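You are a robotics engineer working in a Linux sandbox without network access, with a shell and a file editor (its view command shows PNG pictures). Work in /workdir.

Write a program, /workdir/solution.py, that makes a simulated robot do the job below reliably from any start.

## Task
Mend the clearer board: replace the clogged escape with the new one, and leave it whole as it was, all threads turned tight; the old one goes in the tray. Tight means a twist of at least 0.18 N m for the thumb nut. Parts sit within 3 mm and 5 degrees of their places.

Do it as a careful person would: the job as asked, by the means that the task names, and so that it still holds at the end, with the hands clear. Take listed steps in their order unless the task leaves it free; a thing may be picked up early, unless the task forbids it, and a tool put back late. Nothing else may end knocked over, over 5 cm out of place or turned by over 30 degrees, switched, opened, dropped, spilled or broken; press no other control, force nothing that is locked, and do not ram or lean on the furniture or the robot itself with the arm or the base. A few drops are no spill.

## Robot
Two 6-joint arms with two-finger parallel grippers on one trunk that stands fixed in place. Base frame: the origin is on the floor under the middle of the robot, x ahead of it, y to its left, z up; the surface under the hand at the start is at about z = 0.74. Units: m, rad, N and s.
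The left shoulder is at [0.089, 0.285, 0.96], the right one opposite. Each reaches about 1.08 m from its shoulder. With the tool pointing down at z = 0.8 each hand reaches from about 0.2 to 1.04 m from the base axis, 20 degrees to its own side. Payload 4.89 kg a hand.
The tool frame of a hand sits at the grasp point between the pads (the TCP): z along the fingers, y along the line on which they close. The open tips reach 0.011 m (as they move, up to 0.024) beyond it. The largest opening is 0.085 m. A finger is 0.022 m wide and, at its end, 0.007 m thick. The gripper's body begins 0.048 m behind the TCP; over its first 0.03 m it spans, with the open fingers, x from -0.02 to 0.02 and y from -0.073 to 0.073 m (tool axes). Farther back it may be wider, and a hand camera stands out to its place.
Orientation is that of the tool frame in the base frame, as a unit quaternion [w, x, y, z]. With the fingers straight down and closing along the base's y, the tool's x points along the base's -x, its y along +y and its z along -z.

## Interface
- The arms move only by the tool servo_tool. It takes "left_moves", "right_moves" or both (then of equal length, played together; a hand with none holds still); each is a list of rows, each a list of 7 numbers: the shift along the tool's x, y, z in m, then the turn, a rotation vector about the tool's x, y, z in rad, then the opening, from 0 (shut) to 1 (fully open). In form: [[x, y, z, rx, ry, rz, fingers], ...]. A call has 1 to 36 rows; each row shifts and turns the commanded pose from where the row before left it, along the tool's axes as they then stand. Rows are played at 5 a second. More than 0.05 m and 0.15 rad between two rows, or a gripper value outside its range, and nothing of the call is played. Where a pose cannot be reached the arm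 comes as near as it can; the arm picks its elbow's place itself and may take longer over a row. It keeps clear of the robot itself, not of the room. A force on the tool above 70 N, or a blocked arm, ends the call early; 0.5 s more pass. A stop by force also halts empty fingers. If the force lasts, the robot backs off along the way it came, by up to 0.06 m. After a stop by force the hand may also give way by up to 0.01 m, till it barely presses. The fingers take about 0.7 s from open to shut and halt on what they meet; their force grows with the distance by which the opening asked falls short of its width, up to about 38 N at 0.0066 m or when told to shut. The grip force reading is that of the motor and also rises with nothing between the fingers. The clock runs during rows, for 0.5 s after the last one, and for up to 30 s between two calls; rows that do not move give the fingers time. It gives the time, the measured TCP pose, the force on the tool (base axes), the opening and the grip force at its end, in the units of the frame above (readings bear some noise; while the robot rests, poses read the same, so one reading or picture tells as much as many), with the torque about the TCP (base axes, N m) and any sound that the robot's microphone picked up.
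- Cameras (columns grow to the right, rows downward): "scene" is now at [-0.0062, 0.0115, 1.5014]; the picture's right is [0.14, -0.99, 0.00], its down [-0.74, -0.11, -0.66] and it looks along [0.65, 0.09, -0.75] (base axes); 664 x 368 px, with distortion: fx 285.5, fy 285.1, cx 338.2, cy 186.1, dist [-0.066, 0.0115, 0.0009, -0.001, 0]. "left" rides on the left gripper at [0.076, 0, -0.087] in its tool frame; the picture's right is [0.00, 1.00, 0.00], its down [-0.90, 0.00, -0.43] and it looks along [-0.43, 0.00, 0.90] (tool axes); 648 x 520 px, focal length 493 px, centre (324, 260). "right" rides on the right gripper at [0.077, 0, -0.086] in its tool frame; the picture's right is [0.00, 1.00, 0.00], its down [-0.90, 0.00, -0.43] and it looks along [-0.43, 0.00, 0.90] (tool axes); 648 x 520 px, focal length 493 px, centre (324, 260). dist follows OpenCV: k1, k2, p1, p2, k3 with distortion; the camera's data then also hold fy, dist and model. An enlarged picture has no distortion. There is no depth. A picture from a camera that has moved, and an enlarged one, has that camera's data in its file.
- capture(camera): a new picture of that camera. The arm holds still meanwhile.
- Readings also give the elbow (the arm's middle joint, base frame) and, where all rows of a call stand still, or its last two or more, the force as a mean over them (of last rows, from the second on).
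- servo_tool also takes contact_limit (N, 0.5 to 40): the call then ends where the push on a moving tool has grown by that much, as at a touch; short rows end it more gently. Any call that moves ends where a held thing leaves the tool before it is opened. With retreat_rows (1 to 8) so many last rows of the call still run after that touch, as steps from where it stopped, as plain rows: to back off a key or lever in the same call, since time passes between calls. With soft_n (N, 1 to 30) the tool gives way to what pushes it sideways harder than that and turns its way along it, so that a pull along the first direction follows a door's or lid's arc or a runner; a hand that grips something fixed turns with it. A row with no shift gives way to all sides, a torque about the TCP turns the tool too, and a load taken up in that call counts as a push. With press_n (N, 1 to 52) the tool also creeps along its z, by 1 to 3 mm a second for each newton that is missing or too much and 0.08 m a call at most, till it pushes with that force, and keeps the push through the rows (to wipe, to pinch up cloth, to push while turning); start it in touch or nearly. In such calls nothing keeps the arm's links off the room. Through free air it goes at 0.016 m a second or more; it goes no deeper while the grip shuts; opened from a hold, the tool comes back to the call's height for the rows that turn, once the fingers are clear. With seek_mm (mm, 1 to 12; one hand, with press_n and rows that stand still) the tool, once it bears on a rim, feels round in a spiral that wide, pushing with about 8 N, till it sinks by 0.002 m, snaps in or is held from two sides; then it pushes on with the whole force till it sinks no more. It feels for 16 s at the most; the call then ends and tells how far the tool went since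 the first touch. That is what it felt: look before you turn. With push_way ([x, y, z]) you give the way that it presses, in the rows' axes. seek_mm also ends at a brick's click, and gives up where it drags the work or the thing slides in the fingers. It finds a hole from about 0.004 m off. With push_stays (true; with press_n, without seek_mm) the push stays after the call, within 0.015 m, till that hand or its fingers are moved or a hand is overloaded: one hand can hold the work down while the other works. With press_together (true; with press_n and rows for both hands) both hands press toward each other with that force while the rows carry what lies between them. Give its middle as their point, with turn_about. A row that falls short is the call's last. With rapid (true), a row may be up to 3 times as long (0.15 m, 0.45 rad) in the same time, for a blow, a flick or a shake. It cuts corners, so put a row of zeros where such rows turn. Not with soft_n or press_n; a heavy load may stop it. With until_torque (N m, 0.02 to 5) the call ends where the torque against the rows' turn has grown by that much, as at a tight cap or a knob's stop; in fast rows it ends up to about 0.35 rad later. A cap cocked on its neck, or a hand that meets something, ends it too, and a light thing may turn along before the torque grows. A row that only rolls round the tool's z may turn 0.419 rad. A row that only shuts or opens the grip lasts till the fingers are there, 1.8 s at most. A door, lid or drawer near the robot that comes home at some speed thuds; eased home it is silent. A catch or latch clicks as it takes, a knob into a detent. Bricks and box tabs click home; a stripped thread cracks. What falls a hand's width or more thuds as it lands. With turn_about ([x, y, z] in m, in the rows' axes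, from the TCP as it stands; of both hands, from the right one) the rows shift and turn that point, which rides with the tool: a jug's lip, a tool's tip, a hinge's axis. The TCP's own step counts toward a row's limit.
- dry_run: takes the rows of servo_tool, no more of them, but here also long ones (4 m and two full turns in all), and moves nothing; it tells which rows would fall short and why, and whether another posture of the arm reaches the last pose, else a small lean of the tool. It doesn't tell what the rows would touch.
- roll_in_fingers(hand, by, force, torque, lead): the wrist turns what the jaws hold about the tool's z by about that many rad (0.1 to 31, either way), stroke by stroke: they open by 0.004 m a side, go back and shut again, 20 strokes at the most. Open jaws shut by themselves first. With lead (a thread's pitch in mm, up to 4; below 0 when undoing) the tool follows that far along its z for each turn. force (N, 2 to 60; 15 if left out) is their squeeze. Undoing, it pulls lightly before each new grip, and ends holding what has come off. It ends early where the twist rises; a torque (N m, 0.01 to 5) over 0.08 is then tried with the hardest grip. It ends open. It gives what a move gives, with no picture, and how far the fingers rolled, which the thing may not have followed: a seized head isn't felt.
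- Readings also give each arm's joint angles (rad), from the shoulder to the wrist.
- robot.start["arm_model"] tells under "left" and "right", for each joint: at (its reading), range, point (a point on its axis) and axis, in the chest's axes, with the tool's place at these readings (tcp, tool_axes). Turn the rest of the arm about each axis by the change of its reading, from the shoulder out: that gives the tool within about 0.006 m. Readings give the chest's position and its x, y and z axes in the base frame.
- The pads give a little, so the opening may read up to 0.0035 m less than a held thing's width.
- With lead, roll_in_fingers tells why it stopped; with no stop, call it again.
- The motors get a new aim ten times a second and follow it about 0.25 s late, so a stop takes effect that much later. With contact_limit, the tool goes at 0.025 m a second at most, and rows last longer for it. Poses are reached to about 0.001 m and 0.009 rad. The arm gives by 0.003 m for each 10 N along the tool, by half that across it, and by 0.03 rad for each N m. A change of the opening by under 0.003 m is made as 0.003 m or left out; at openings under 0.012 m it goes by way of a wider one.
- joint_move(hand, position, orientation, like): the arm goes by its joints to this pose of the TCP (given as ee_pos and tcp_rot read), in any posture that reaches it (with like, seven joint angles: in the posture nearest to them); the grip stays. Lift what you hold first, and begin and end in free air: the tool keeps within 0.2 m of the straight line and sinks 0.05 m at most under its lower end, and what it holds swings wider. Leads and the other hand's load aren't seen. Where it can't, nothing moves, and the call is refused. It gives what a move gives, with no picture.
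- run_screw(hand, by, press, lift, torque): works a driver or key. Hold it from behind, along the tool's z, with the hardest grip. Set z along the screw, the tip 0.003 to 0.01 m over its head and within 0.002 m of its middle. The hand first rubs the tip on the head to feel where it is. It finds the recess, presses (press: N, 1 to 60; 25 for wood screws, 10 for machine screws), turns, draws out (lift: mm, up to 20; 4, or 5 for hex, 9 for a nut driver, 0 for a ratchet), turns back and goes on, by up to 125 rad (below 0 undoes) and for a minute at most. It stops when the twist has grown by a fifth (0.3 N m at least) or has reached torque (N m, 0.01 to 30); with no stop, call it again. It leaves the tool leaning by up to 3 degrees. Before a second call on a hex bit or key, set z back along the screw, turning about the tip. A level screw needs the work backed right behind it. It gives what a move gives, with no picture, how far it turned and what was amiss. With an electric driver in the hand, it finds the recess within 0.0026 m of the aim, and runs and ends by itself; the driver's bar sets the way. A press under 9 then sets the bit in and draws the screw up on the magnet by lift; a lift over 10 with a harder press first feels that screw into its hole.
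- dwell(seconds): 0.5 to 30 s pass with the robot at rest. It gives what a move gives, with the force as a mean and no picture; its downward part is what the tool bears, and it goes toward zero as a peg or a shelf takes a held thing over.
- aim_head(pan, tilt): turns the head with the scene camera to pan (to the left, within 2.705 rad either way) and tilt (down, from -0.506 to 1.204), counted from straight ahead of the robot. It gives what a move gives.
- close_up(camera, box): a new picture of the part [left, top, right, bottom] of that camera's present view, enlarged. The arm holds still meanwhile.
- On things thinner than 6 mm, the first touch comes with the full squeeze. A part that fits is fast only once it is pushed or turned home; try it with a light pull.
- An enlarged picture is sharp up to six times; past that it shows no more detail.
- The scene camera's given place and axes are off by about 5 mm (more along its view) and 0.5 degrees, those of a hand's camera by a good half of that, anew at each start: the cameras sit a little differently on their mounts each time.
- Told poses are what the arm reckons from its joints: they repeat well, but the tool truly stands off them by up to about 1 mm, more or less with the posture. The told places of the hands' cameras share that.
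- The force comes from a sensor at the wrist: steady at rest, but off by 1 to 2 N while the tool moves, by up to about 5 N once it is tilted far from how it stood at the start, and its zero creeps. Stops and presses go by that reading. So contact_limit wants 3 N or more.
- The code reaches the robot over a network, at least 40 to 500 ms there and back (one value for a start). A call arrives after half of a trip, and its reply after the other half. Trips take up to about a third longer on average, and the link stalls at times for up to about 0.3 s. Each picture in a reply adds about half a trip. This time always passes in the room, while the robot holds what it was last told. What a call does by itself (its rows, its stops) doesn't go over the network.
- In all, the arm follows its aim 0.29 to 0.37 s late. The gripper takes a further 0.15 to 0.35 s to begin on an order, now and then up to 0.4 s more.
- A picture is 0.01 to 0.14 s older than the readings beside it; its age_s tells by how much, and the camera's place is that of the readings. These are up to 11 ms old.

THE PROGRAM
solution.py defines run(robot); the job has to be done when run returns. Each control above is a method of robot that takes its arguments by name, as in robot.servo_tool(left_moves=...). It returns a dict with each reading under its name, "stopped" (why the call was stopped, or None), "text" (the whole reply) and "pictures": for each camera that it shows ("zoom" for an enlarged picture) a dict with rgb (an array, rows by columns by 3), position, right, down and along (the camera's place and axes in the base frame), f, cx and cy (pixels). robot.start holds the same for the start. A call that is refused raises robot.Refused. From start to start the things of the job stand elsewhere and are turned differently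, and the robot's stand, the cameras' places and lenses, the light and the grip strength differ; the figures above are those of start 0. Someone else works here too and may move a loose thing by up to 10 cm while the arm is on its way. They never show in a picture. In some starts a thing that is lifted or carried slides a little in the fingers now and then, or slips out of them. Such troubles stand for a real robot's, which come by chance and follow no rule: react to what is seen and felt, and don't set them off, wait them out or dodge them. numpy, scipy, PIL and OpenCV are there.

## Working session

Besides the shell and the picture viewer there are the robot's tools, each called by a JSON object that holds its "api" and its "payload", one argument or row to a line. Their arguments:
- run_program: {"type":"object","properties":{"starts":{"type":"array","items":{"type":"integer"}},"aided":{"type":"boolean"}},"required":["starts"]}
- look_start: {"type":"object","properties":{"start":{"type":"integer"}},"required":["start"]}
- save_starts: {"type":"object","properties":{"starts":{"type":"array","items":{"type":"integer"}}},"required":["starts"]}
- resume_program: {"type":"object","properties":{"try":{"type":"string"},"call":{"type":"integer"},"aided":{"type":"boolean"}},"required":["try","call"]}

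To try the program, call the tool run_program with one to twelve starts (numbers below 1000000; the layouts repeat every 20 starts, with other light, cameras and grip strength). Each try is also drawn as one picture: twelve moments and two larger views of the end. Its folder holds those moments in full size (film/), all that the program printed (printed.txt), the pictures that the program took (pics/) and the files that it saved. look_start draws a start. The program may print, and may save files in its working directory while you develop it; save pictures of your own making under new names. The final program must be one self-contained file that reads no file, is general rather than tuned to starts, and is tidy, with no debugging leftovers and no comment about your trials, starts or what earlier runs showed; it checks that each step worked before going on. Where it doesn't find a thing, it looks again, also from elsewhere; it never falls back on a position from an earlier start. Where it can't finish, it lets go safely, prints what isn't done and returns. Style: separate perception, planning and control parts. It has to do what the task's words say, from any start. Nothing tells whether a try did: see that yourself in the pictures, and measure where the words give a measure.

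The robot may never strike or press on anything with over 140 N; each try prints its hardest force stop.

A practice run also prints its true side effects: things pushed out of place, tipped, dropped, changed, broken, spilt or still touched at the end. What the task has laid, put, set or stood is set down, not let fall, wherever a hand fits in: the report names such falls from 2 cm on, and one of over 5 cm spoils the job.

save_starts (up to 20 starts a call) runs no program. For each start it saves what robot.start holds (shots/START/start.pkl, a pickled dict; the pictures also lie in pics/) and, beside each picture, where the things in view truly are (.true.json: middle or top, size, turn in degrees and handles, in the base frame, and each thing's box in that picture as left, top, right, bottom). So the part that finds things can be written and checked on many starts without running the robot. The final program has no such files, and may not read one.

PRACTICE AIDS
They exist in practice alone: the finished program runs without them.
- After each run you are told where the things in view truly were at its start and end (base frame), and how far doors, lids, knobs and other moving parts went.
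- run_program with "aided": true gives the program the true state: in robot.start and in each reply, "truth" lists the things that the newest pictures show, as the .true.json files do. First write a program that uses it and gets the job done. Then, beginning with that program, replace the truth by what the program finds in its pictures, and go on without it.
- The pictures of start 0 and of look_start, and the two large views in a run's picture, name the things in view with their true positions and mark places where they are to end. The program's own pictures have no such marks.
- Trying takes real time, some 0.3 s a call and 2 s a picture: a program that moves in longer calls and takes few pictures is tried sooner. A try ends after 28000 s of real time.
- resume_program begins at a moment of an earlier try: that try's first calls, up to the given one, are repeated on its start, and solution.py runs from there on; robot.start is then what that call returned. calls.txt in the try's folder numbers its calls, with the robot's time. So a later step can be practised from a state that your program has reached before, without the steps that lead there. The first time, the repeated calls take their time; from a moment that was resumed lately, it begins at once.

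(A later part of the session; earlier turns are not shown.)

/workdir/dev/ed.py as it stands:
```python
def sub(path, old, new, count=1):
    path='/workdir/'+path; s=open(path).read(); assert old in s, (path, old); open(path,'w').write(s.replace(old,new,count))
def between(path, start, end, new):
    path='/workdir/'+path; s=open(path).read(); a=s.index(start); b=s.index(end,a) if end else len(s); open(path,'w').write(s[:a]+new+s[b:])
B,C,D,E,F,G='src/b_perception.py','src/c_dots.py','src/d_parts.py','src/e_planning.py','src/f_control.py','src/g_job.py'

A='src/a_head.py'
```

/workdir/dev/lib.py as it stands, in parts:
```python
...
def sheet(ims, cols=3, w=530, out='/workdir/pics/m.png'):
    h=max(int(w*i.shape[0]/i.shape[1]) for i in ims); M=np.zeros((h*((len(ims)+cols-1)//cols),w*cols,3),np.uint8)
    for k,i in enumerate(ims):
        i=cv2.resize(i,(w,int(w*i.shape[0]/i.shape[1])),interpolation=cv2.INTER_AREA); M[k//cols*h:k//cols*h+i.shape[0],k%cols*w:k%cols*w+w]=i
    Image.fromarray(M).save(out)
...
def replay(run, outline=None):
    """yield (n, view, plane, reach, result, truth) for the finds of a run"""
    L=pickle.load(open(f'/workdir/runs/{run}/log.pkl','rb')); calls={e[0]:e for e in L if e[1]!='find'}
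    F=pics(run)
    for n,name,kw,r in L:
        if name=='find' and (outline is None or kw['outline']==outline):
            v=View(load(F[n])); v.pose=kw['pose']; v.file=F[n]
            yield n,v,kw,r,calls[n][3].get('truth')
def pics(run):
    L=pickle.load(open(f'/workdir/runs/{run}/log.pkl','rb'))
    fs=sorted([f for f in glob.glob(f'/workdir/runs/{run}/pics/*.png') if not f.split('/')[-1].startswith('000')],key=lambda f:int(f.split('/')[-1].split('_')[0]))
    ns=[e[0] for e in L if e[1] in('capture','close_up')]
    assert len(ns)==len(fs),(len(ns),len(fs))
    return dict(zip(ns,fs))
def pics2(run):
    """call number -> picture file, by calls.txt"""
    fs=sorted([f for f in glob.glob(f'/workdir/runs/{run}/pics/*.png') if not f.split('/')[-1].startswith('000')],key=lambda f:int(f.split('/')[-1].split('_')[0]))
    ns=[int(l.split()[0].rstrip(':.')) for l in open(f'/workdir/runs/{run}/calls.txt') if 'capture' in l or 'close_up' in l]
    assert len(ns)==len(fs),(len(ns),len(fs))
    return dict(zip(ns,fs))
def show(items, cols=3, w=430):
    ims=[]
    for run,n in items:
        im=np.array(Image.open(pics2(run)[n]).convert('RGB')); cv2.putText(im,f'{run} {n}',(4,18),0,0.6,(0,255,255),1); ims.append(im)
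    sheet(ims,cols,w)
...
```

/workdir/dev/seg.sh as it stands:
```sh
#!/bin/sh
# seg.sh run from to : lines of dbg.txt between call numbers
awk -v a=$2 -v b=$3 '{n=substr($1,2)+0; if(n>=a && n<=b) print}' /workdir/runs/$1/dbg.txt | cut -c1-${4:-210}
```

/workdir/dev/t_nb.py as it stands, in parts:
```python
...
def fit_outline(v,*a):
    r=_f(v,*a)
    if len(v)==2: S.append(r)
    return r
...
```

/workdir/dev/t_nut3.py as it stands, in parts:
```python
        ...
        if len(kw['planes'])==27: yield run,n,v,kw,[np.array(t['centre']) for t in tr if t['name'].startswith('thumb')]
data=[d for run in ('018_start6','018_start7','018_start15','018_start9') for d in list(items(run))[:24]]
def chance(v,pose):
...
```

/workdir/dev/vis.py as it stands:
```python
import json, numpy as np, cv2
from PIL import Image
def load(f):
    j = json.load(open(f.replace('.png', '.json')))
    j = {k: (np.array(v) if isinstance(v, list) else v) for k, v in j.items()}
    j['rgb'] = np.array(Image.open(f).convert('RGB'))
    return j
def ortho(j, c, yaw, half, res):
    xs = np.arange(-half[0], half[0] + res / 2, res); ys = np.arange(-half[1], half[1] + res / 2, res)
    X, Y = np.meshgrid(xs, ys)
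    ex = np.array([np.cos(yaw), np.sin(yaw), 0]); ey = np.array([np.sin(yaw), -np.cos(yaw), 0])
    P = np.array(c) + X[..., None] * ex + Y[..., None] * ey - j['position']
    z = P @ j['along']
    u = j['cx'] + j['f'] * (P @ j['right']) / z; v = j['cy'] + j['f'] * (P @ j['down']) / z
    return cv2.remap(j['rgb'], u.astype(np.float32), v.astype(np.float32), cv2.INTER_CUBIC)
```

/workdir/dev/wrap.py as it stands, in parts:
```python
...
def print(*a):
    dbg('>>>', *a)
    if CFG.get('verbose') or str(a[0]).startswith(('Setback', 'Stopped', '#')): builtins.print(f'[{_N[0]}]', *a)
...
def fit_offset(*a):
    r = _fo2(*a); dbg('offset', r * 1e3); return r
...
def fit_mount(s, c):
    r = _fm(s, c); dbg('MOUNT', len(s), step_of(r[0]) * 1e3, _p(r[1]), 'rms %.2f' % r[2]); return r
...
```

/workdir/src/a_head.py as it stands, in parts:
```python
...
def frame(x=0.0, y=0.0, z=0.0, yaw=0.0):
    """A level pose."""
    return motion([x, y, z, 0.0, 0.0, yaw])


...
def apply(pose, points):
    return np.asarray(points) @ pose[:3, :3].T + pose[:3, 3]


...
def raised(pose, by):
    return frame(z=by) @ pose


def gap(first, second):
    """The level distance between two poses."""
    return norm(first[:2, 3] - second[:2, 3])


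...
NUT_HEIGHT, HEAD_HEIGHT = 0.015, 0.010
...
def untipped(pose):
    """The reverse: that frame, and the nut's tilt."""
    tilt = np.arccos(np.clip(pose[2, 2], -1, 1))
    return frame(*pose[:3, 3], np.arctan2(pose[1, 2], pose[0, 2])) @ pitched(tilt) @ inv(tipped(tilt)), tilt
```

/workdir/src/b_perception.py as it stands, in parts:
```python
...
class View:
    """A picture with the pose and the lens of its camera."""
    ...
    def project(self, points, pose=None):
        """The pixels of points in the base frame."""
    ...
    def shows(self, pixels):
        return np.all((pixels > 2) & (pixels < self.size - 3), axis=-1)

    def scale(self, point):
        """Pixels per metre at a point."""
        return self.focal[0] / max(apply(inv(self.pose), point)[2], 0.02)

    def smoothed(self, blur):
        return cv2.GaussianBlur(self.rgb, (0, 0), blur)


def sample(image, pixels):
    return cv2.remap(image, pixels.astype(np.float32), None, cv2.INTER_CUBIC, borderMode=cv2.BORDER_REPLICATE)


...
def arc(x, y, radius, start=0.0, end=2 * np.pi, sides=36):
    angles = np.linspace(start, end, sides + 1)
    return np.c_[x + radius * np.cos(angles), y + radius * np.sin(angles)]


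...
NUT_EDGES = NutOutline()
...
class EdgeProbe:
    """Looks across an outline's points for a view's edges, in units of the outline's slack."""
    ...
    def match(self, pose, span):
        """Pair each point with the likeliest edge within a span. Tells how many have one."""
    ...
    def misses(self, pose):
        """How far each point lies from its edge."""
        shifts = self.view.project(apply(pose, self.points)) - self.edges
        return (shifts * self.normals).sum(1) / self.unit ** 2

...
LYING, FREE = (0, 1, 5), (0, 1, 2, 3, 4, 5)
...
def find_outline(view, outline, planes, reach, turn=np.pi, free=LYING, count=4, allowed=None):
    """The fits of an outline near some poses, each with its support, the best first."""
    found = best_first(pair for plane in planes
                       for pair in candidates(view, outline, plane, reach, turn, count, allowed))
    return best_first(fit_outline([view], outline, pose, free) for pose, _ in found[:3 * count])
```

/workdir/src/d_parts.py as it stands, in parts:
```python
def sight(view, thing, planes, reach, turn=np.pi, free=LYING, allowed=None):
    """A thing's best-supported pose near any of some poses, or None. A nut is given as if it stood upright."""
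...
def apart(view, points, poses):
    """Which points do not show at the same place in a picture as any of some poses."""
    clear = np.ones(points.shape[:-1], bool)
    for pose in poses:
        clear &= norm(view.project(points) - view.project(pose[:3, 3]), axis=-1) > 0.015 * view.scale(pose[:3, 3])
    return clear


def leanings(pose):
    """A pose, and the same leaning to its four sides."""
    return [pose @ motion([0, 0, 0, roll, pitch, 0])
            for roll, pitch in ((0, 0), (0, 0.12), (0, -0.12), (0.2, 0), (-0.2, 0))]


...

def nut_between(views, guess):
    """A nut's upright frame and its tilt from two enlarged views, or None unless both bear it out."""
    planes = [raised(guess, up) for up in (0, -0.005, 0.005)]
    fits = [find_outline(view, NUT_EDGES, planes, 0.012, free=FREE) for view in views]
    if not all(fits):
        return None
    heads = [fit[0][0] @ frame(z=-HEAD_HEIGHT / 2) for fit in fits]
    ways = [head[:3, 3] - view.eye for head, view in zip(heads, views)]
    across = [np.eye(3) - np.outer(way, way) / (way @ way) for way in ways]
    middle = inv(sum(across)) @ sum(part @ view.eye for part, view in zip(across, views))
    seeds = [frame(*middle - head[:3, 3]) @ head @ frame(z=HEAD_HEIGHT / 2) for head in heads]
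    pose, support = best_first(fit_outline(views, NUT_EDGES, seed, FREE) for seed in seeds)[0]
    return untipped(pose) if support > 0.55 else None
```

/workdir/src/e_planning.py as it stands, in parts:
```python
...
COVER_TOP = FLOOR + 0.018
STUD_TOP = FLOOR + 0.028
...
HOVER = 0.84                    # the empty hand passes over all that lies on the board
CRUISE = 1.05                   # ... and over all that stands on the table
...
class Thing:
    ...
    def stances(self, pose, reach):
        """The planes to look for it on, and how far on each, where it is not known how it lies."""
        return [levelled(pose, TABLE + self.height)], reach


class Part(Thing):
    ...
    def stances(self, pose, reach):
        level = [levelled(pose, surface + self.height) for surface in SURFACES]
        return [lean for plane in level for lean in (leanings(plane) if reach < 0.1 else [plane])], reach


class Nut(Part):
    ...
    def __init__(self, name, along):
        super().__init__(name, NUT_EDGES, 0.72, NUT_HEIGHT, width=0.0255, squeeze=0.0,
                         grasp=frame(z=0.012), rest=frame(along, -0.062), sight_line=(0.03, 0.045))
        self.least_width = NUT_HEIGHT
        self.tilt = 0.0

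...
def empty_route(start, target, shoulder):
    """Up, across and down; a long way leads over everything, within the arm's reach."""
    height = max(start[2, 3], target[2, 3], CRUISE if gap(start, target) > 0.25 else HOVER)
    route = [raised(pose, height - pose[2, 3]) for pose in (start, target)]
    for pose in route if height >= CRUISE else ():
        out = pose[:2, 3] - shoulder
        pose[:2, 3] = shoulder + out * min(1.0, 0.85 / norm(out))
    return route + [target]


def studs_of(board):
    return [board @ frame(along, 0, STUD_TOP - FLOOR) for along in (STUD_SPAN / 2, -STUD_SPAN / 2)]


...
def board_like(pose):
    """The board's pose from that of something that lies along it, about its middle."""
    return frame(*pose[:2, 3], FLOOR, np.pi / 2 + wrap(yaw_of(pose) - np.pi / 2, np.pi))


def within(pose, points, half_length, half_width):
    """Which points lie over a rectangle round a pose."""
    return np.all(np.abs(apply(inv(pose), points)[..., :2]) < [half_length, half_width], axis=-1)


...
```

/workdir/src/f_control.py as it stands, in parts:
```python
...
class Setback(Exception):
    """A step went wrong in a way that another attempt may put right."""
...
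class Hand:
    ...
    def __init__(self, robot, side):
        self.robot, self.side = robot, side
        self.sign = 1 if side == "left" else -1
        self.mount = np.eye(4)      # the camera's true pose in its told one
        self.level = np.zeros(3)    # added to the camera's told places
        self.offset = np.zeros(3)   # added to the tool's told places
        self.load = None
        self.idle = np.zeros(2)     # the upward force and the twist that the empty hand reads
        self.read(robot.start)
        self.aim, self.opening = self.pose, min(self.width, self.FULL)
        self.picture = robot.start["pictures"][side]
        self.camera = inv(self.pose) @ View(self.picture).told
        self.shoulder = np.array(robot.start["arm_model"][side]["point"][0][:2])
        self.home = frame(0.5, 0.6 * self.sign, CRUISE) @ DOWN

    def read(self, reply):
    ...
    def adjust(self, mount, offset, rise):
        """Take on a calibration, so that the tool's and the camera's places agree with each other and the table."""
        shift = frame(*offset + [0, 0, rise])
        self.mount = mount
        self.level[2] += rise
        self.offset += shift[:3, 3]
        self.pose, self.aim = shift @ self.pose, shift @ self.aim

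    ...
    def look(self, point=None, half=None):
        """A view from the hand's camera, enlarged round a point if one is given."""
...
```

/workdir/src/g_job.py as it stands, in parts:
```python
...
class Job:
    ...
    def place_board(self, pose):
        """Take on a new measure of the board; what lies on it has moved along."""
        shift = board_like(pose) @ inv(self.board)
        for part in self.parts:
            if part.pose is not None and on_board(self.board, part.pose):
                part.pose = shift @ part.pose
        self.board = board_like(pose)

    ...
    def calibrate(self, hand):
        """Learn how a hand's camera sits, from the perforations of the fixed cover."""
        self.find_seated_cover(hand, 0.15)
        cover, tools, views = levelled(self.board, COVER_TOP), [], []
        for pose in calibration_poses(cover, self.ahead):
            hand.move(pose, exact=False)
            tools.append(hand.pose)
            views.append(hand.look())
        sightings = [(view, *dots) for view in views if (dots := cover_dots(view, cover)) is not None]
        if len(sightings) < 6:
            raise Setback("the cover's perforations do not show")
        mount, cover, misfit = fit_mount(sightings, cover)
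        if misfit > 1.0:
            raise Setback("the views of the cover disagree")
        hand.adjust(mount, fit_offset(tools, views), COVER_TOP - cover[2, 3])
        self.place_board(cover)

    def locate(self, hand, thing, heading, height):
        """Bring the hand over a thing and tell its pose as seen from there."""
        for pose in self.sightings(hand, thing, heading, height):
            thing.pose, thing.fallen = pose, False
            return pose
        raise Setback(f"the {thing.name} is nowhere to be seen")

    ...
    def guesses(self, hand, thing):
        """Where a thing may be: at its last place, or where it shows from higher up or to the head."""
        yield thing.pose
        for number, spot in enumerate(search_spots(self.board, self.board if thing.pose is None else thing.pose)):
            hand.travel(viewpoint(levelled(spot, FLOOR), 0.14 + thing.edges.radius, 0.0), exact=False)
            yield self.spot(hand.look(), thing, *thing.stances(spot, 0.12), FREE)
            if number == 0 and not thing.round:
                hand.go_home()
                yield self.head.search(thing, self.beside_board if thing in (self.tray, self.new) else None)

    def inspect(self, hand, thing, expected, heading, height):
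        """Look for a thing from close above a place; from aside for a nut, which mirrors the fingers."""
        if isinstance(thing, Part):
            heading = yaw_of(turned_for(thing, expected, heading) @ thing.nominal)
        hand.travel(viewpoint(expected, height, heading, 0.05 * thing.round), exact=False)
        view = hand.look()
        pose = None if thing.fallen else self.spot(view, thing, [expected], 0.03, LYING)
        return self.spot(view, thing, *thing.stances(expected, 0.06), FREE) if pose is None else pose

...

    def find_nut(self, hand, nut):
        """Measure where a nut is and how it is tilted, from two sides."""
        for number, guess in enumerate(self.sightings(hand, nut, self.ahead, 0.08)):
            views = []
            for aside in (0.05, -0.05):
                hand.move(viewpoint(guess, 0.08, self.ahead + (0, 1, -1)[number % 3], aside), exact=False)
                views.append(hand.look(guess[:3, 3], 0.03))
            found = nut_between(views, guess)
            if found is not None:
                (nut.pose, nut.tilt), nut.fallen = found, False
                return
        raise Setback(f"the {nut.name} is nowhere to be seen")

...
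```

```bash
cd /workdir; dev/seg.sh 019_start15 160 198 200 | grep -v " l t" | head -40; echo; dev/seg.sh 019_start9 113 184 200 | grep -v "find NUT"| grep -v " l t.*rows  \[" | head -50; echo; dev/seg.sh 019_start3 112 139 200 | grep -v " l t" | head -30
```

```text
[160] >>> drop
[161] >>> # drop
[163] >>> pick
[166]    TRUE [('thumb n', 0.45, 0.163, 0.767, -65.0, 90)]
[166]   sight cover 1 (495.0 58.8 772.0 | 80.5 tilt 0.0) -> (495.1 58.7 772.0 | 80.5 tilt 0.0) []
[168]   sight left nut 27 (469.3 169.0 769.0 | 80.5 tilt 0.0) -> None [[0.68, 0.63, 0.62]]
[170]   sight left nut 27 (469.3 169.0 769.0 | 80.5 tilt 0.0) -> None [[0.61, 0.61, 0.61]]
[172]   sight left nut 27 (415.1 208.7 769.0 | 80.5 tilt 0.0) -> None [[0.61, 0.6, 0.58]]
[174]   sight left nut 27 (575.1 208.7 769.0 | 80.5 tilt 0.0) -> (659.4 184.7 809.8 | 179.9 tilt 0.0) [[0.86, 0.77, 0.76]]
[176]   sight left nut 27 (659.4 184.7 769.0 | 179.9 tilt 0.0) -> (705.0 155.6 774.8 | -179.9 tilt 0.0) [[0.81, 0.81, 0.8]]
[178]   sight left nut 27 (705.0 155.6 769.0 | -179.9 tilt 0.0) -> (710.5 113.3 772.0 | -180.0 tilt 0.0) [[0.8, 0.8, 0.77]]
[180]   sight left nut 27 (710.5 113.3 769.0 | -180.0 tilt 0.0) -> (703.6 154.1 794.3 | 179.9 tilt 0.0) [[0.74, 0.68, 0.64]]
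[182]   sight left nut 27 (415.1 58.7 769.0 | 80.5 tilt 0.0) -> None [[0.66, 0.55, 0.45]]
[184]   sight left nut 27 (575.1 58.7 769.0 | 80.5 tilt 0.0) -> (687.5 95.9 779.9 | 180.0 tilt 0.0) [[0.86, 0.86, 0.86]]
[186]   sight left nut 27 (687.5 95.9 769.0 | 180.0 tilt 0.0) -> (705.3 74.0 778.6 | 179.9 tilt 0.0) [[0.81, 0.81, 0.76]]
[188]   sight left nut 27 (705.3 74.0 769.0 | 179.9 tilt 0.0) -> (701.8 134.1 795.8 | 179.9 tilt 0.0) [[0.77, 0.7, 0.67]]
[190]   sight left nut 27 (701.8 134.1 769.0 | 179.9 tilt 0.0) -> None [[0.69, 0.68, 0.64]]
[192]   sight left nut 27 (415.1 358.7 769.0 | 80.5 tilt 0.0) -> (372.6 391.5 773.4 | 76.0 tilt 0.0) [[0.75, 0.64, 0.47]]
[194]   sight left nut 27 (372.6 391.5 769.0 | 76.0 tilt 0.0) -> None [[0.61, 0.59, 0.59]]
[196]   sight left nut 27 (575.1 358.7 769.0 | 80.5 tilt 0.0) -> None [[0.54, 0.52, 0.31]]
[198]   sight left nut 27 (415.1 -91.3 769.0 | 80.5 tilt 0.0) -> None [[0.61, 0.61, 0.55]]
[198] >>> Setback: the left nut is nowhere to be seen

[113] >>> # drop
[115] >>> pick
[118]    TRUE [('thumb n', 0.638, 0.121, 0.767, -101.0, 90)]
[118]   sight cover 1 (650.0 19.0 772.0 | 90.6 tilt 0.0) -> (649.8 18.6 772.0 | 90.6 tilt 0.0) []
[120]   sight left nut 27 (662.8 136.1 769.0 | 90.6 tilt 0.0) -> None [[0.62, 0.3, 0.23]]
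[122]   sight left nut 27 (662.8 136.1 769.0 | 90.6 tilt 0.0) -> None [[0.68, 0.38, 0.38]]
[124]   sight left nut 27 (729.8 168.6 769.0 | 90.6 tilt 0.0) -> None [[0.38, 0.35, 0.35]]
[126]   sight left nut 27 (569.8 168.6 769.0 | 90.6 tilt 0.0) -> None [[0.71, 0.55, 0.51]]
[128]   sight left nut 27 (729.8 18.6 769.0 | 90.6 tilt 0.0) -> None [[0.31, 0.31, 0.28]]
[130]   sight left nut 27 (569.8 18.6 769.0 | 90.6 tilt 0.0) -> None [[0.68, 0.67, 0.63]]
[132]   sight left nut 27 (729.8 318.6 769.0 | 90.6 tilt 0.0) -> None [[0.43, 0.43, 0.41]]
[134]   sight left nut 27 (569.8 318.6 769.0 | 90.6 tilt 0.0) -> (520.4 211.1 766.5 | 179.7 tilt 0.0) [[0.73, 0.7, 0.69]]
[136]   sight left nut 27 (520.4 211.1 769.0 | 179.7 tilt 0.0) -> (509.6 181.1 784.9 | -178.2 tilt 0.0) [[0.81, 0.77, 0.69]]
[138]   sight left nut 27 (509.6 181.1 769.0 | -178.2 tilt 0.0) -> (506.1 146.0 792.8 | -177.3 tilt 0.0) [[0.75, 0.73, 0.7]]
[140]   sight left nut 27 (506.1 146.0 769.0 | -177.3 tilt 0.0) -> None [[0.71, 0.7, 0.7]]
[142]   sight left nut 27 (729.8 -131.4 769.0 | 90.6 tilt 0.0) -> (733.3 -170.2 770.1 | -179.0 tilt 0.0) [[0.76, 0.69, 0.69]]
[144]   sight left nut 27 (733.3 -170.2 769.0 | -179.0 tilt 0.0) -> (735.2 -167.8 766.0 | -178.7 tilt 0.0) [[0.8, 0.77, 0.77]]
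[148] between ('(740.0 -170.7 754.6 | 178.8 tilt 0.0)', 'TILT 113')
[151]    l t358 9 rows {'contact_limit': 4.0} [ 739.7 -172.   789.8] j7 0.543 F [0.1, 0.5, 1.3] Tz 0.01 w 0.0333 0.1  
[153] >>> Setback: the left nut is not between the fingers as it should be
[155]   sight board 1 (649.8 18.6 764.0 | 90.6 tilt 0.0) -> None [[0.39, 0.39, 0.39]]
[155]   sight board 1 (649.8 18.6 764.0 | 90.6 tilt 0.0) -> None [[0.39, 0.39, 0.39]]
[157]   sight board 1 (649.8 18.6 764.0 | 90.6 tilt 0.0) -> None [[0.47, 0.47, 0.47]]
[160]   find BOARD_EDGES (600.0 0.0 764.0 | -0.0 tilt 0.0) [0.99, 0.8, 0.8, 0.69] (646.1 23.2 764.0 | -88.9 tilt 0.0)
[161]   find BOARD_EDGES (646.1 23.2 764.0 | -88.9 tilt 0.0) [1.0, 0.8, 0.79, 0.64] (646.2 23.2 764.0 | -89.0 tilt 0.0)
[163]   sight board 1 (646.2 23.2 764.0 | -89.0 tilt 0.0) -> (649.4 18.8 764.0 | -89.4 tilt 0.0) [[0.91, 0.78, 0.75]]
[166]   sight cover 1 (649.4 18.8 772.0 | 90.6 tilt 0.0) -> (649.9 19.0 772.0 | 90.6 tilt 0.0) []
[168]   sight left nut 27 (739.7 -170.2 769.0 | -1.3 tilt 0.0) -> None [[0.69, 0.69, 0.67]]
[170]   sight left nut 27 (739.7 -170.2 769.0 | -1.3 tilt 0.0) -> None [[0.6, 0.6, 0.58]]
[172]   sight left nut 27 (729.9 -131.0 769.0 | 90.6 tilt 0.0) -> None [[0.68, 0.66, 0.66]]
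[174]   sight left nut 27 (729.9 -281.0 769.0 | 90.6 tilt 0.0) -> None [[0.67, 0.65, 0.65]]
[176]   sight left nut 27 (569.9 -131.0 769.0 | 90.6 tilt 0.0) -> None [[0.65, 0.63, 0.6]]
[178]   sight left nut 27 (729.9 19.0 769.0 | 90.6 tilt 0.0) -> None [[0.68, 0.62, 0.57]]
[180]   sight left nut 27 (569.9 -281.0 769.0 | 90.6 tilt 0.0) -> None [[0.68, 0.57, 0.54]]
[182]   sight left nut 27 (569.9 19.0 769.0 | 90.6 tilt 0.0) -> None [[0.59, 0.57, 0.57]]
[184]   sight left nut 27 (729.9 -431.0 769.0 | 90.6 tilt 0.0) -> None [[0.65, 0.55, 0.52]]
[184] >>> Setback: the left nut is nowhere to be seen

[112] >>> # drop
[114] >>> pick
[117]    TRUE [('thumb n', 0.415, 0.091, 0.782, -28.0, 19)]
[117]   sight cover 1 (423.7 50.9 772.0 | 89.8 tilt 0.0) -> (423.6 50.9 772.0 | 89.8 tilt 0.0) []
[119]   sight left nut 27 (413.3 92.7 769.0 | 89.8 tilt 0.0) -> None [[0.6, 0.45, 0.45]]
[121]   sight left nut 27 (413.3 92.7 769.0 | 89.8 tilt 0.0) -> (416.2 89.9 788.4 | -93.8 tilt 0.0) [[0.8, 0.67, 0.63]]
[123]   sight left nut 27 (416.2 89.9 769.0 | -93.8 tilt 0.0) -> None [[0.63, 0.6, 0.55]]
[125]   sight left nut 27 (343.6 50.9 769.0 | 89.8 tilt 0.0) -> None [[0.34, 0.32, 0.32]]
[127]   sight left nut 27 (503.6 50.9 769.0 | 89.8 tilt 0.0) -> (417.1 90.4 782.1 | -113.3 tilt 0.0) [[0.88, 0.83, 0.3]]
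[129]   sight left nut 27 (417.1 90.4 769.0 | -113.3 tilt 0.0) -> None [[0.67, 0.64, 0.62]]
[131]   sight left nut 27 (343.6 200.9 769.0 | 89.8 tilt 0.0) -> None [[0.7, 0.38, 0.37]]
[133]   sight left nut 27 (503.6 200.9 769.0 | 89.8 tilt 0.0) -> None [[0.32, 0.3, 0.28]]
[135]   sight left nut 27 (343.6 -99.1 769.0 | 89.8 tilt 0.0) -> None [[0.45, 0.36, 0.3]]
[137]   sight left nut 27 (503.6 -99.1 769.0 | 89.8 tilt 0.0) -> None [[0.58, 0.35, 0.31]]
[139]   sight left nut 27 (343.6 350.9 769.0 | 89.8 tilt 0.0) -> None [[0.7, 0.61, 0.58]]
[139] >>> Setback: the left nut is nowhere to be seen
```

```bash
cd /workdir; python3 - <<'EOF'
exec(open('dev/lib.py').read())
show([('019_start15',168),('019_start15',170),('019_start15',176),('019_start9',120),('019_start9',122),('019_start9',146),('019_start3',119),('019_start3',123),('019_start9',155)],3,520)
EOF
```

```text
(no output)
```

View /workdir/pics/m.png

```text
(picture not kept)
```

```bash
cd /workdir; dev/seg.sh 019_start9 149 163 220 | head -30; cat > dev/t_col.py <<'EOF'
exec(open('dev/lib.py').read())
def tints(rgb):
    logs=np.log(rgb+8); return logs-logs.mean(-1,keepdims=True)
ims=[]
for run,ns in (('019_start15',(168,176,192)),('019_start9',(120,144,134)),('019_start3',(119,131,139)),('018_start7',(127,136,187))):
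    Z=[(n,v,kw,r) for n,v,kw,r,tr in replay(run,'NUT_EDGES')]
    n,v,kw,r=[z for z in Z if abs(z[2]['reach']-0.012)<1e-6][1]
    ring=np.c_[arc(0,0,0.008),np.zeros(37)]
    ref=np.median(tints(sample(v.rgb,v.project(apply(r[0][0],ring))[None])[0]),0); print(run,ref,norm(ref))
    F=pics2(run)
    for n in ns:
        n=min(F,key=lambda k:abs(k-n)); v=View(load(F[n]))
        d=norm(tints(v.smoothed(1))-ref,axis=2)/norm(ref)
        im=v.rgb.astype(np.uint8).copy(); im[d<0.45]=(0,0,255); im[d<0.35]=(0,255,0); im[d<0.25]=(255,0,0); ims.append(im)
sheet(ims,3,430)
EOF
python3 dev/t_col.py
```

```text
[149]    l t354 1 rows  [ 750.2 -184.5  846.2] j7 0.579 F [0.2, 1.5, 0.5] Tz 0.04 w 0.0333 0.1  
[150]    l t356 2 rows  [ 740.3 -171.6  819.5] j7 0.552 F [0.9, 1.0, 1.3] Tz -0.02 w 0.0333 0.1  
[151]    l t358 9 rows {'contact_limit': 4.0} [ 739.7 -172.   789.8] j7 0.543 F [0.1, 0.5, 1.3] Tz 0.01 w 0.0333 0.1  
[152]    l t360 1 rows  [ 739.7 -172.   789.9] j7 0.545 F [0.0, 0.5, 1.3] Tz 0.01 w 0.0 25.3  
[153]    l t361 1 rows  [ 739.7 -172.   789.9] j7 0.545 F [0.1, 0.6, 1.3] Tz 0.01 w 0.0381 0.0  
[153] >>> Setback: the left nut is not between the fingers as it should be
[154]    l t363 16 rows  [ 739.3 -170.9  927.7] j7 0.543 F [0.1, 0.4, 0.5] Tz 0.01 w 0.0381 0.0  
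[155]   sight board 1 (649.8 18.6 764.0 | 90.6 tilt 0.0) -> None [[0.39, 0.39, 0.39]]
[155]   sight board 1 (649.8 18.6 764.0 | 90.6 tilt 0.0) -> None [[0.39, 0.39, 0.39]]
[156]    l t366 15 rows  [ 728.5 -161.8  982.9] j7 0.541 F [0.8, 1.2, 0.6] Tz 0.03 w 0.0381 0.0  
[157]   sight board 1 (649.8 18.6 764.0 | 90.6 tilt 0.0) -> None [[0.47, 0.47, 0.47]]
[158]    l t372 23 rows  [ 499.3  598.7 1051.2] j7 -0.67 F [0.2, 0.9, 0.3] Tz 0.0 w 0.0381 0.1  
[160]   find BOARD_EDGES (600.0 0.0 764.0 | -0.0 tilt 0.0) [0.99, 0.8, 0.8, 0.69] (646.1 23.2 764.0 | -88.9 tilt 0.0)
[161]   find BOARD_EDGES (646.1 23.2 764.0 | -88.9 tilt 0.0) [1.0, 0.8, 0.79, 0.64] (646.2 23.2 764.0 | -89.0 tilt 0.0)
[162]    l t382 18 rows  [ 589.4   21.2 1043.8] j7 0.452 F [0.6, 1.6, 0.6] Tz 0.0 w 0.0381 0.0  
[163]   sight board 1 (646.2 23.2 764.0 | -89.0 tilt 0.0) -> (649.4 18.8 764.0 | -89.4 tilt 0.0) [[0.91, 0.78, 0.75]]
019_start15 [ 0.4027  0.15   -0.5515] 0.699213
019_start9 [ 0.3892  0.164  -0.5553] 0.6977063
019_start3 [ 0.3347  0.1398 -0.4737] 0.596598
018_start7 [ 0.3623  0.1124 -0.4695] 0.6036008
```

View /workdir/pics/m.png

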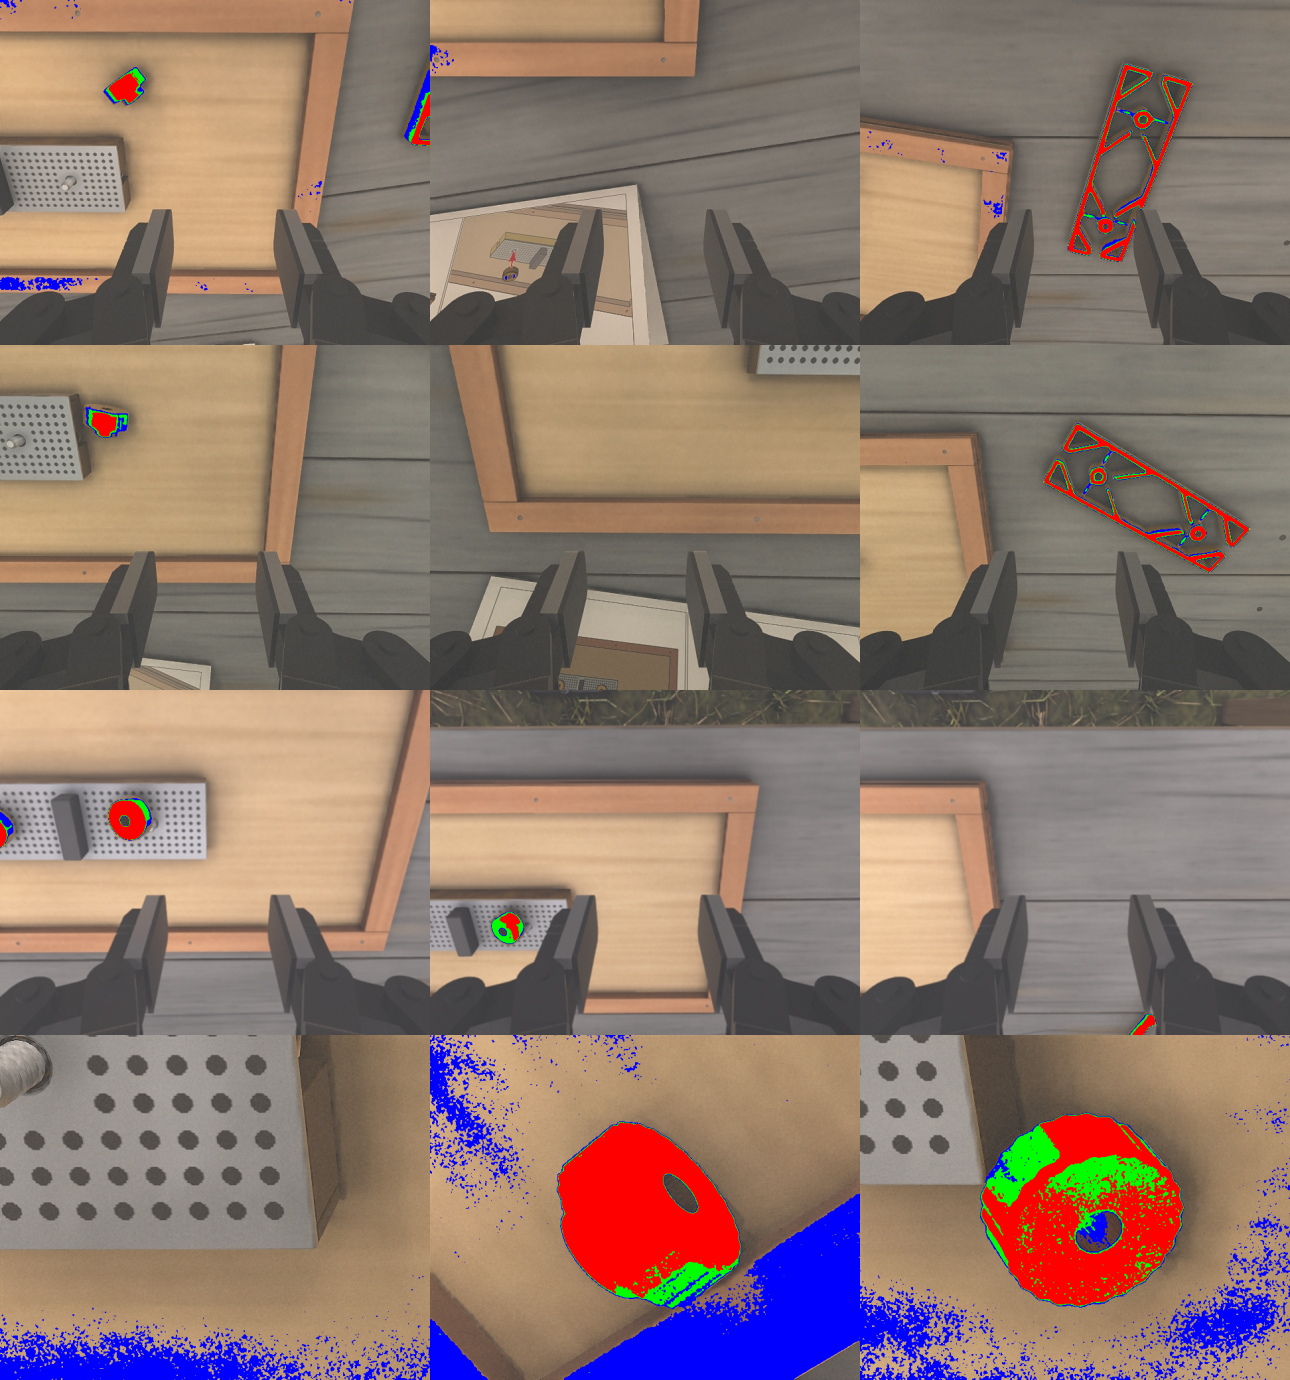

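```bash
cd /workdir; cat > /tmp/e3.py <<'EOF'
exec(open('/workdir/dev/ed.py').read())
sub(D,'''def leanings(pose):''','''def tints(rgb):
    """Colours apart from their brightness."""
    logs = np.log(np.maximum(rgb, 0) + 8)
    return logs - logs.mean(-1, keepdims=True)


def nut_tint(views, poses):
    """The tint that the tops of upright nuts show in some views."""
    ring = np.pad(arc(0, 0, 0.008), ((0, 0), (0, 1)))
    points = np.concatenate([apply(pose, ring) for pose in poses])
    colours = [sample(view.rgb, view.project(points)[None])[0][view.shows(view.project(points))] for view in views]
    return np.median(tints(np.concatenate(colours)), axis=0)


def tinted(view, points, tint):
    """Which points of a grid show within a patch of a tint that is broad enough for a nut."""
    like = norm(tints(view.smoothed(1.0)) - tint, axis=2) < 0.37 * norm(tint)
    side = int(0.014 * view.scale(points.mean((0, 1)))) | 1
    return sample(cv2.blur(like.astype(np.float32), (side, side)), view.project(points)) > 0.55


def leanings(pose):''')
sub(D,'def nut_between(views, guess):','def nut_between(views, guess, tint):')
sub(D,'''    return untipped(pose) if support > 0.55 else None''','''    centre = apply(pose, [[[0, 0, -NUT_HEIGHT / 2]]])
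    return untipped(pose) if support > 0.5 and any(tinted(view, centre, tint) for view in views) else None''')
sub(E,'NUT_EDGES, 0.72,','NUT_EDGES, 0.4,')
sub(E,'for pose in route if height >= CRUISE else ():','for pose in route if height > HOVER + 0.1 else ():')
sub(F,'''        self.load = None
''','''        self.brass = None           # the nuts' tint as this camera sees it
        self.load = None
''')
sub(G,'''        self.place_board(cover)

''','''        hand.brass = nut_tint(views, [raised(stud, COVER_TOP + NUT_HEIGHT - STUD_TOP)
                                      for stud in studs_of(board_like(cover))]) if False else None
        self.place_board(cover)

''')
between(G,'        mount, cover, misfit = fit_mount(sightings, cover)','    def locate(','''        mount, cover, misfit = fit_mount(sightings, cover)
        if misfit > 1.0:
            raise Setback("the views of the cover disagree")
        hand.adjust(mount, fit_offset(tools, views), COVER_TOP - cover[2, 3])
        self.place_board(cover)
        hand.brass = nut_tint(views, [nut.pose for nut in self.nuts])

''')
sub(G,'yield self.spot(hand.look(), thing, *thing.stances(spot, 0.12), FREE)','yield self.spot(hand, hand.look(), thing, *thing.stances(spot, 0.12), FREE)')
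between(G,'        pose = None if thing.fallen else self.spot(','    def find_nut(','''        pose = None if thing.fallen else self.spot(hand, view, thing, [expected], 0.03, LYING)
        return self.spot(hand, view, thing, *thing.stances(expected, 0.06), FREE) if pose is None else pose

    def spot(self, hand, view, thing, planes, reach, free):
        """A thing's pose in a view, apart from those that could be mistaken for it, or None."""
        likes = [part.pose for part in self.parts
                 if part is not thing and part.edges is thing.edges and part.pose is not None]

        def allowed(points):
            clear = apart(view, points, likes)
            if thing.round:
                clear &= within(self.board, points, 0.4, 0.2) & tinted(view, points, hand.brass)
            return clear

        return sight(view, thing, planes, reach, free=free if isinstance(thing, Part) else LYING, allowed=allowed)

''')
sub(G,'nut_between(views, guess)','nut_between(views, guess, hand.brass)')
EOF
python3 /tmp/e3.py; sed -n '/def calibrate/,/def locate/p' src/g_job.py
cat > dev/t_gate.py <<'EOF'
exec(open('dev/lib.py').read())
from multiprocessing import Pool
def items(run):
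    L=pickle.load(open(f'/workdir/runs/{run}/log.pkl','rb')); F=pics(run)
    cal=[e for e in L if e[1]=='capture' and e[2]['camera']=='left'][1:9]
    T=[t for e in cal for t in e[3]['truth'] if t['name'].startswith('thumb')]
    tint=nut_tint([View(load(F[e[0]])) for e in cal],[frame(*c[:2],0.787) for c in {tuple(t['centre']) for t in T}]); print(run,tint)
    k=0
    for n,v,kw,r,tr in replay(run,'NUT_EDGES'):
        if len(kw['planes'])==27 and k<17: k+=1; yield run,n,v,kw,tint,[t for t in tr if t['name'].startswith('thumb')]
data=[d for run in sys.argv[1:] for d in items(run)]
def job(k):
    run,n,v,kw,tint,T=data[k]
    fits=find_outline(v,NUT_EDGES,kw['planes'],kw['reach'],np.pi,FREE,allowed=lambda p:tinted(v,p,tint))
    out=[]; 
    for f,s in fits:
        d=[norm(v.project(apply(f,[0,0,-.0075]))-v.project(np.array(t['centre'])))/v.scale(np.array(t['centre'])) for t in T]
        out.append((int(np.argmin(d)) if d and min(d)<0.008 else -1,s,f))
    txt=''
    for i,t in enumerate(T):
        o=[q for q in out if q[0]==i]; off=np.abs(apply(inv(kw['planes'][4]),t['centre'])[:2]).max()
        if off<3*kw['reach']: txt+=' | tilt %s: %s'%(t.get('tilt'), '%.2f dz %.0f'%(o[0][1],1e3*(apply(o[0][2],[0,0,-.0075])[2]-t['centre'][2])) if o else 'MISSED')
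    return '%s %d%s  FALSE %s'%(run[4:],n,txt,[round(float(q[1]),2) for q in out if q[0]<0][:2])
with Pool(2) as P: print('\n'.join(P.map(job,range(len(data)))))
EOF
time python3 dev/t_gate.py 019_start15 019_start9 019_start3 018_start6 | head -80
```

```text
    def calibrate(self, hand):
        """Learn how a hand's camera sits, from the perforations of the fixed cover."""
        self.find_seated_cover(hand, 0.15)
        cover, tools, views = levelled(self.board, COVER_TOP), [], []
        for pose in calibration_poses(cover, self.ahead):
            hand.move(pose, exact=False)
            tools.append(hand.pose)
            views.append(hand.look())
        sightings = [(view, *dots) for view in views if (dots := cover_dots(view, cover)) is not None]
        if len(sightings) < 6:
            raise Setback("the cover's perforations do not show")
        mount, cover, misfit = fit_mount(sightings, cover)
        if misfit > 1.0:
            raise Setback("the views of the cover disagree")
        hand.adjust(mount, fit_offset(tools, views), COVER_TOP - cover[2, 3])
        self.place_board(cover)
        hand.brass = nut_tint(views, [nut.pose for nut in self.nuts])

    def locate(self, hand, thing, heading, height):
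019_start15 [ 0.383   0.1208 -0.5036]
019_start9 [ 0.3592  0.1306 -0.4877]
019_start3 [ 0.3577  0.1254 -0.4857]
018_start6 [ 0.353   0.1438 -0.498 ]
start15 104 | tilt 180: 0.96 dz 1  FALSE []
start15 106 | tilt 180: 0.97 dz 1  FALSE []
start15 168 | tilt 90: 0.57 dz 16  FALSE []
start15 170 | tilt 90: 0.57 dz -22  FALSE []
start15 172 | tilt 90: 0.53 dz -6  FALSE [0.61, 0.46]
start15 174 | tilt 90: MISSED  FALSE []
start15 176  FALSE []
start15 178  FALSE []
start15 180  FALSE []
start15 182 | tilt 90: 0.90 dz 3 | tilt 0: MISSED  FALSE [0.65, 0.62]
start15 184 | tilt 0: 0.84 dz -7  FALSE []
start15 186  FALSE []
start15 188  FALSE []
start15 190  FALSE []
start15 192  FALSE [0.66, 0.65]
start15 194  FALSE [0.34, 0.34]
start15 196  FALSE [0.3, 0.28]
start9 101 | tilt 0: 0.95 dz 1  FALSE []
start9 103 | tilt 0: 0.95 dz -1  FALSE []
start9 120 | tilt 90: 0.56 dz -21  FALSE [0.57, 0.54]
start9 122 | tilt 90: 0.53 dz -13  FALSE [0.35]
start9 124 | tilt 90: 0.56 dz -10  FALSE [0.54, 0.48]
start9 126 | tilt 90: 0.47 dz -19  FALSE [0.47, 0.42]
start9 128 | tilt 90: MISSED | tilt 0: 0.88 dz -7  FALSE []
start9 130 | tilt 90: 0.83 dz 2 | tilt 0: MISSED  FALSE [0.51, 0.48]
start9 132  FALSE [0.48, 0.42]
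start9 134  FALSE [0.62, 0.55]
start9 136  FALSE []
start9 138  FALSE []
start9 140  FALSE []
start9 142 | tilt 0: 0.95 dz -1  FALSE []
start9 144  FALSE []
start9 168  FALSE []
start9 170  FALSE []
start3 100 | tilt 0: 0.85 dz 1  FALSE []
start3 102 | tilt 0: 0.95 dz -0  FALSE []
start3 119 | tilt 19: 0.60 dz 3  FALSE [0.54, 0.51]
start3 121 | tilt 19: 0.80 dz 1 | tilt 0: 0.81 dz -2  FALSE [0.69]
start3 123 | tilt 19: 0.63 dz 1  FALSE [0.49]
start3 125 | tilt 19: 0.44 dz -1 | tilt 0: MISSED  FALSE [0.48, 0.47]
start3 127 | tilt 19: 0.88 dz -6 | tilt 0: 0.88 dz -6  FALSE []
start3 129 | tilt 19: 0.60 dz 0  FALSE [0.46]
start3 131 | tilt 19: 0.70 dz 5  FALSE [0.58, 0.58]
start3 133 | tilt 19: 0.61 dz 7  FALSE [0.51, 0.45]
start3 135 | tilt 0: 0.85 dz 4  FALSE [0.5, 0.49]
start3 137 | tilt 0: 0.92 dz -1  FALSE []
start3 139  FALSE []
start3 145 | tilt 19: 0.57 dz 2  FALSE [0.5, 0.45]
start3 147 | tilt 19: 0.67 dz 0 | tilt 0: 0.85 dz 2  FALSE []
start3 149 | tilt 19: 0.47 dz -45 | tilt 0: MISSED  FALSE [0.5, 0.43]
start3 151 | tilt 19: 0.96 dz -6 | tilt 0: 0.88 dz -7  FALSE []
start6 90 | tilt 0: 0.91 dz 0  FALSE []
start6 92 | tilt 0: 0.95 dz -1  FALSE []
start6 107  FALSE []
start6 109  FALSE []
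start6 111 | tilt 90: 0.51 dz 5 | tilt 0: 0.85 dz -0  FALSE []
start6 113  FALSE []
start6 118  FALSE []
start6 120 | tilt 90: MISSED | tilt 0: 0.70 dz 1  FALSE []
start6 122 | tilt 0: MISSED  FALSE [0.47]
start6 124  FALSE [0.59, 0.57]
start6 126 | tilt 0: 0.93 dz -6  FALSE []
start6 128 | tilt 90: 0.77 dz 1  FALSE [0.56]
start6 130 | tilt 0: 0.87 dz 4  FALSE [0.55, 0.53]
start6 132 | tilt 0: 0.90 dz -2  FALSE []
start6 134  FALSE [0.68, 0.64]
start6 140  FALSE []
start6 142 | tilt 90: MISSED | tilt 0: 0.73 dz 1  FALSE []
real	3m32.730s
user	6m34.672s
sys	0m6.572s
```

```bash
cd /workdir; cat > dev/t_g2.py <<'EOF'
exec(open('dev/lib.py').read())
ims=[]
for run,good,bad,tint in (('019_start15',182,(168,170),[0.383,0.1208,-0.5036]),('019_start9',130,(120,122),[0.3592,0.1306,-0.4877]),('019_start3',151,(119,123),[0.3577,0.1254,-0.4857])):
    D={n:(v,kw,tr) for n,v,kw,r,tr in replay(run,'NUT_EDGES')}; tint=np.array(tint)
    v,kw,tr=D[good]; t=[t for t in tr if t['name'].startswith('thumb') and t.get('tilt')][0]; c=np.array(t['centre'])
    fits=find_outline(v,NUT_EDGES,kw['planes'],kw['reach'],np.pi,FREE,allowed=lambda p:tinted(v,p,tint))
    p=[f for f,s in fits if gap(f,frame(*c))<0.015][0]; p=frame(*c-apply(p,[0,0,-.0075]))@p
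    for n in bad:
        v,kw,tr=D[n]
        a,sa=fit_outline([v],NUT_EDGES,p,FREE)
        b,sb=find_outline(v,NUT_EDGES,kw['planes'],kw['reach'],np.pi,FREE,allowed=lambda p:tinted(v,p,tint))[0]
        for q,s in ((a,sa),(b,sb)):
            u=v.project(c).astype(int); im=cv2.resize(v.rgb[u[1]-60:u[1]+60,u[0]-60:u[0]+60].astype(np.uint8),None,fx=3,fy=3,interpolation=cv2.INTER_CUBIC)
            pr=EdgeProbe(v,NUT_EDGES,q); pr.match(q,1.5); ok=pr.paired&(abs(pr.misses(q))<1)
            for (x,y),o in zip((v.project(apply(q,pr.points))-u+60.5)*3,ok): cv2.circle(im,(int(x),int(y)),1,(0,255,0) if o else (255,0,0),-1)
            cv2.putText(im,'%d %.2f'%(n,s),(4,16),0,0.6,(0,255,255),1); ims.append(im)
sheet(ims,4,340)
EOF
python3 dev/t_g2.py
```

```text
(no output)
```

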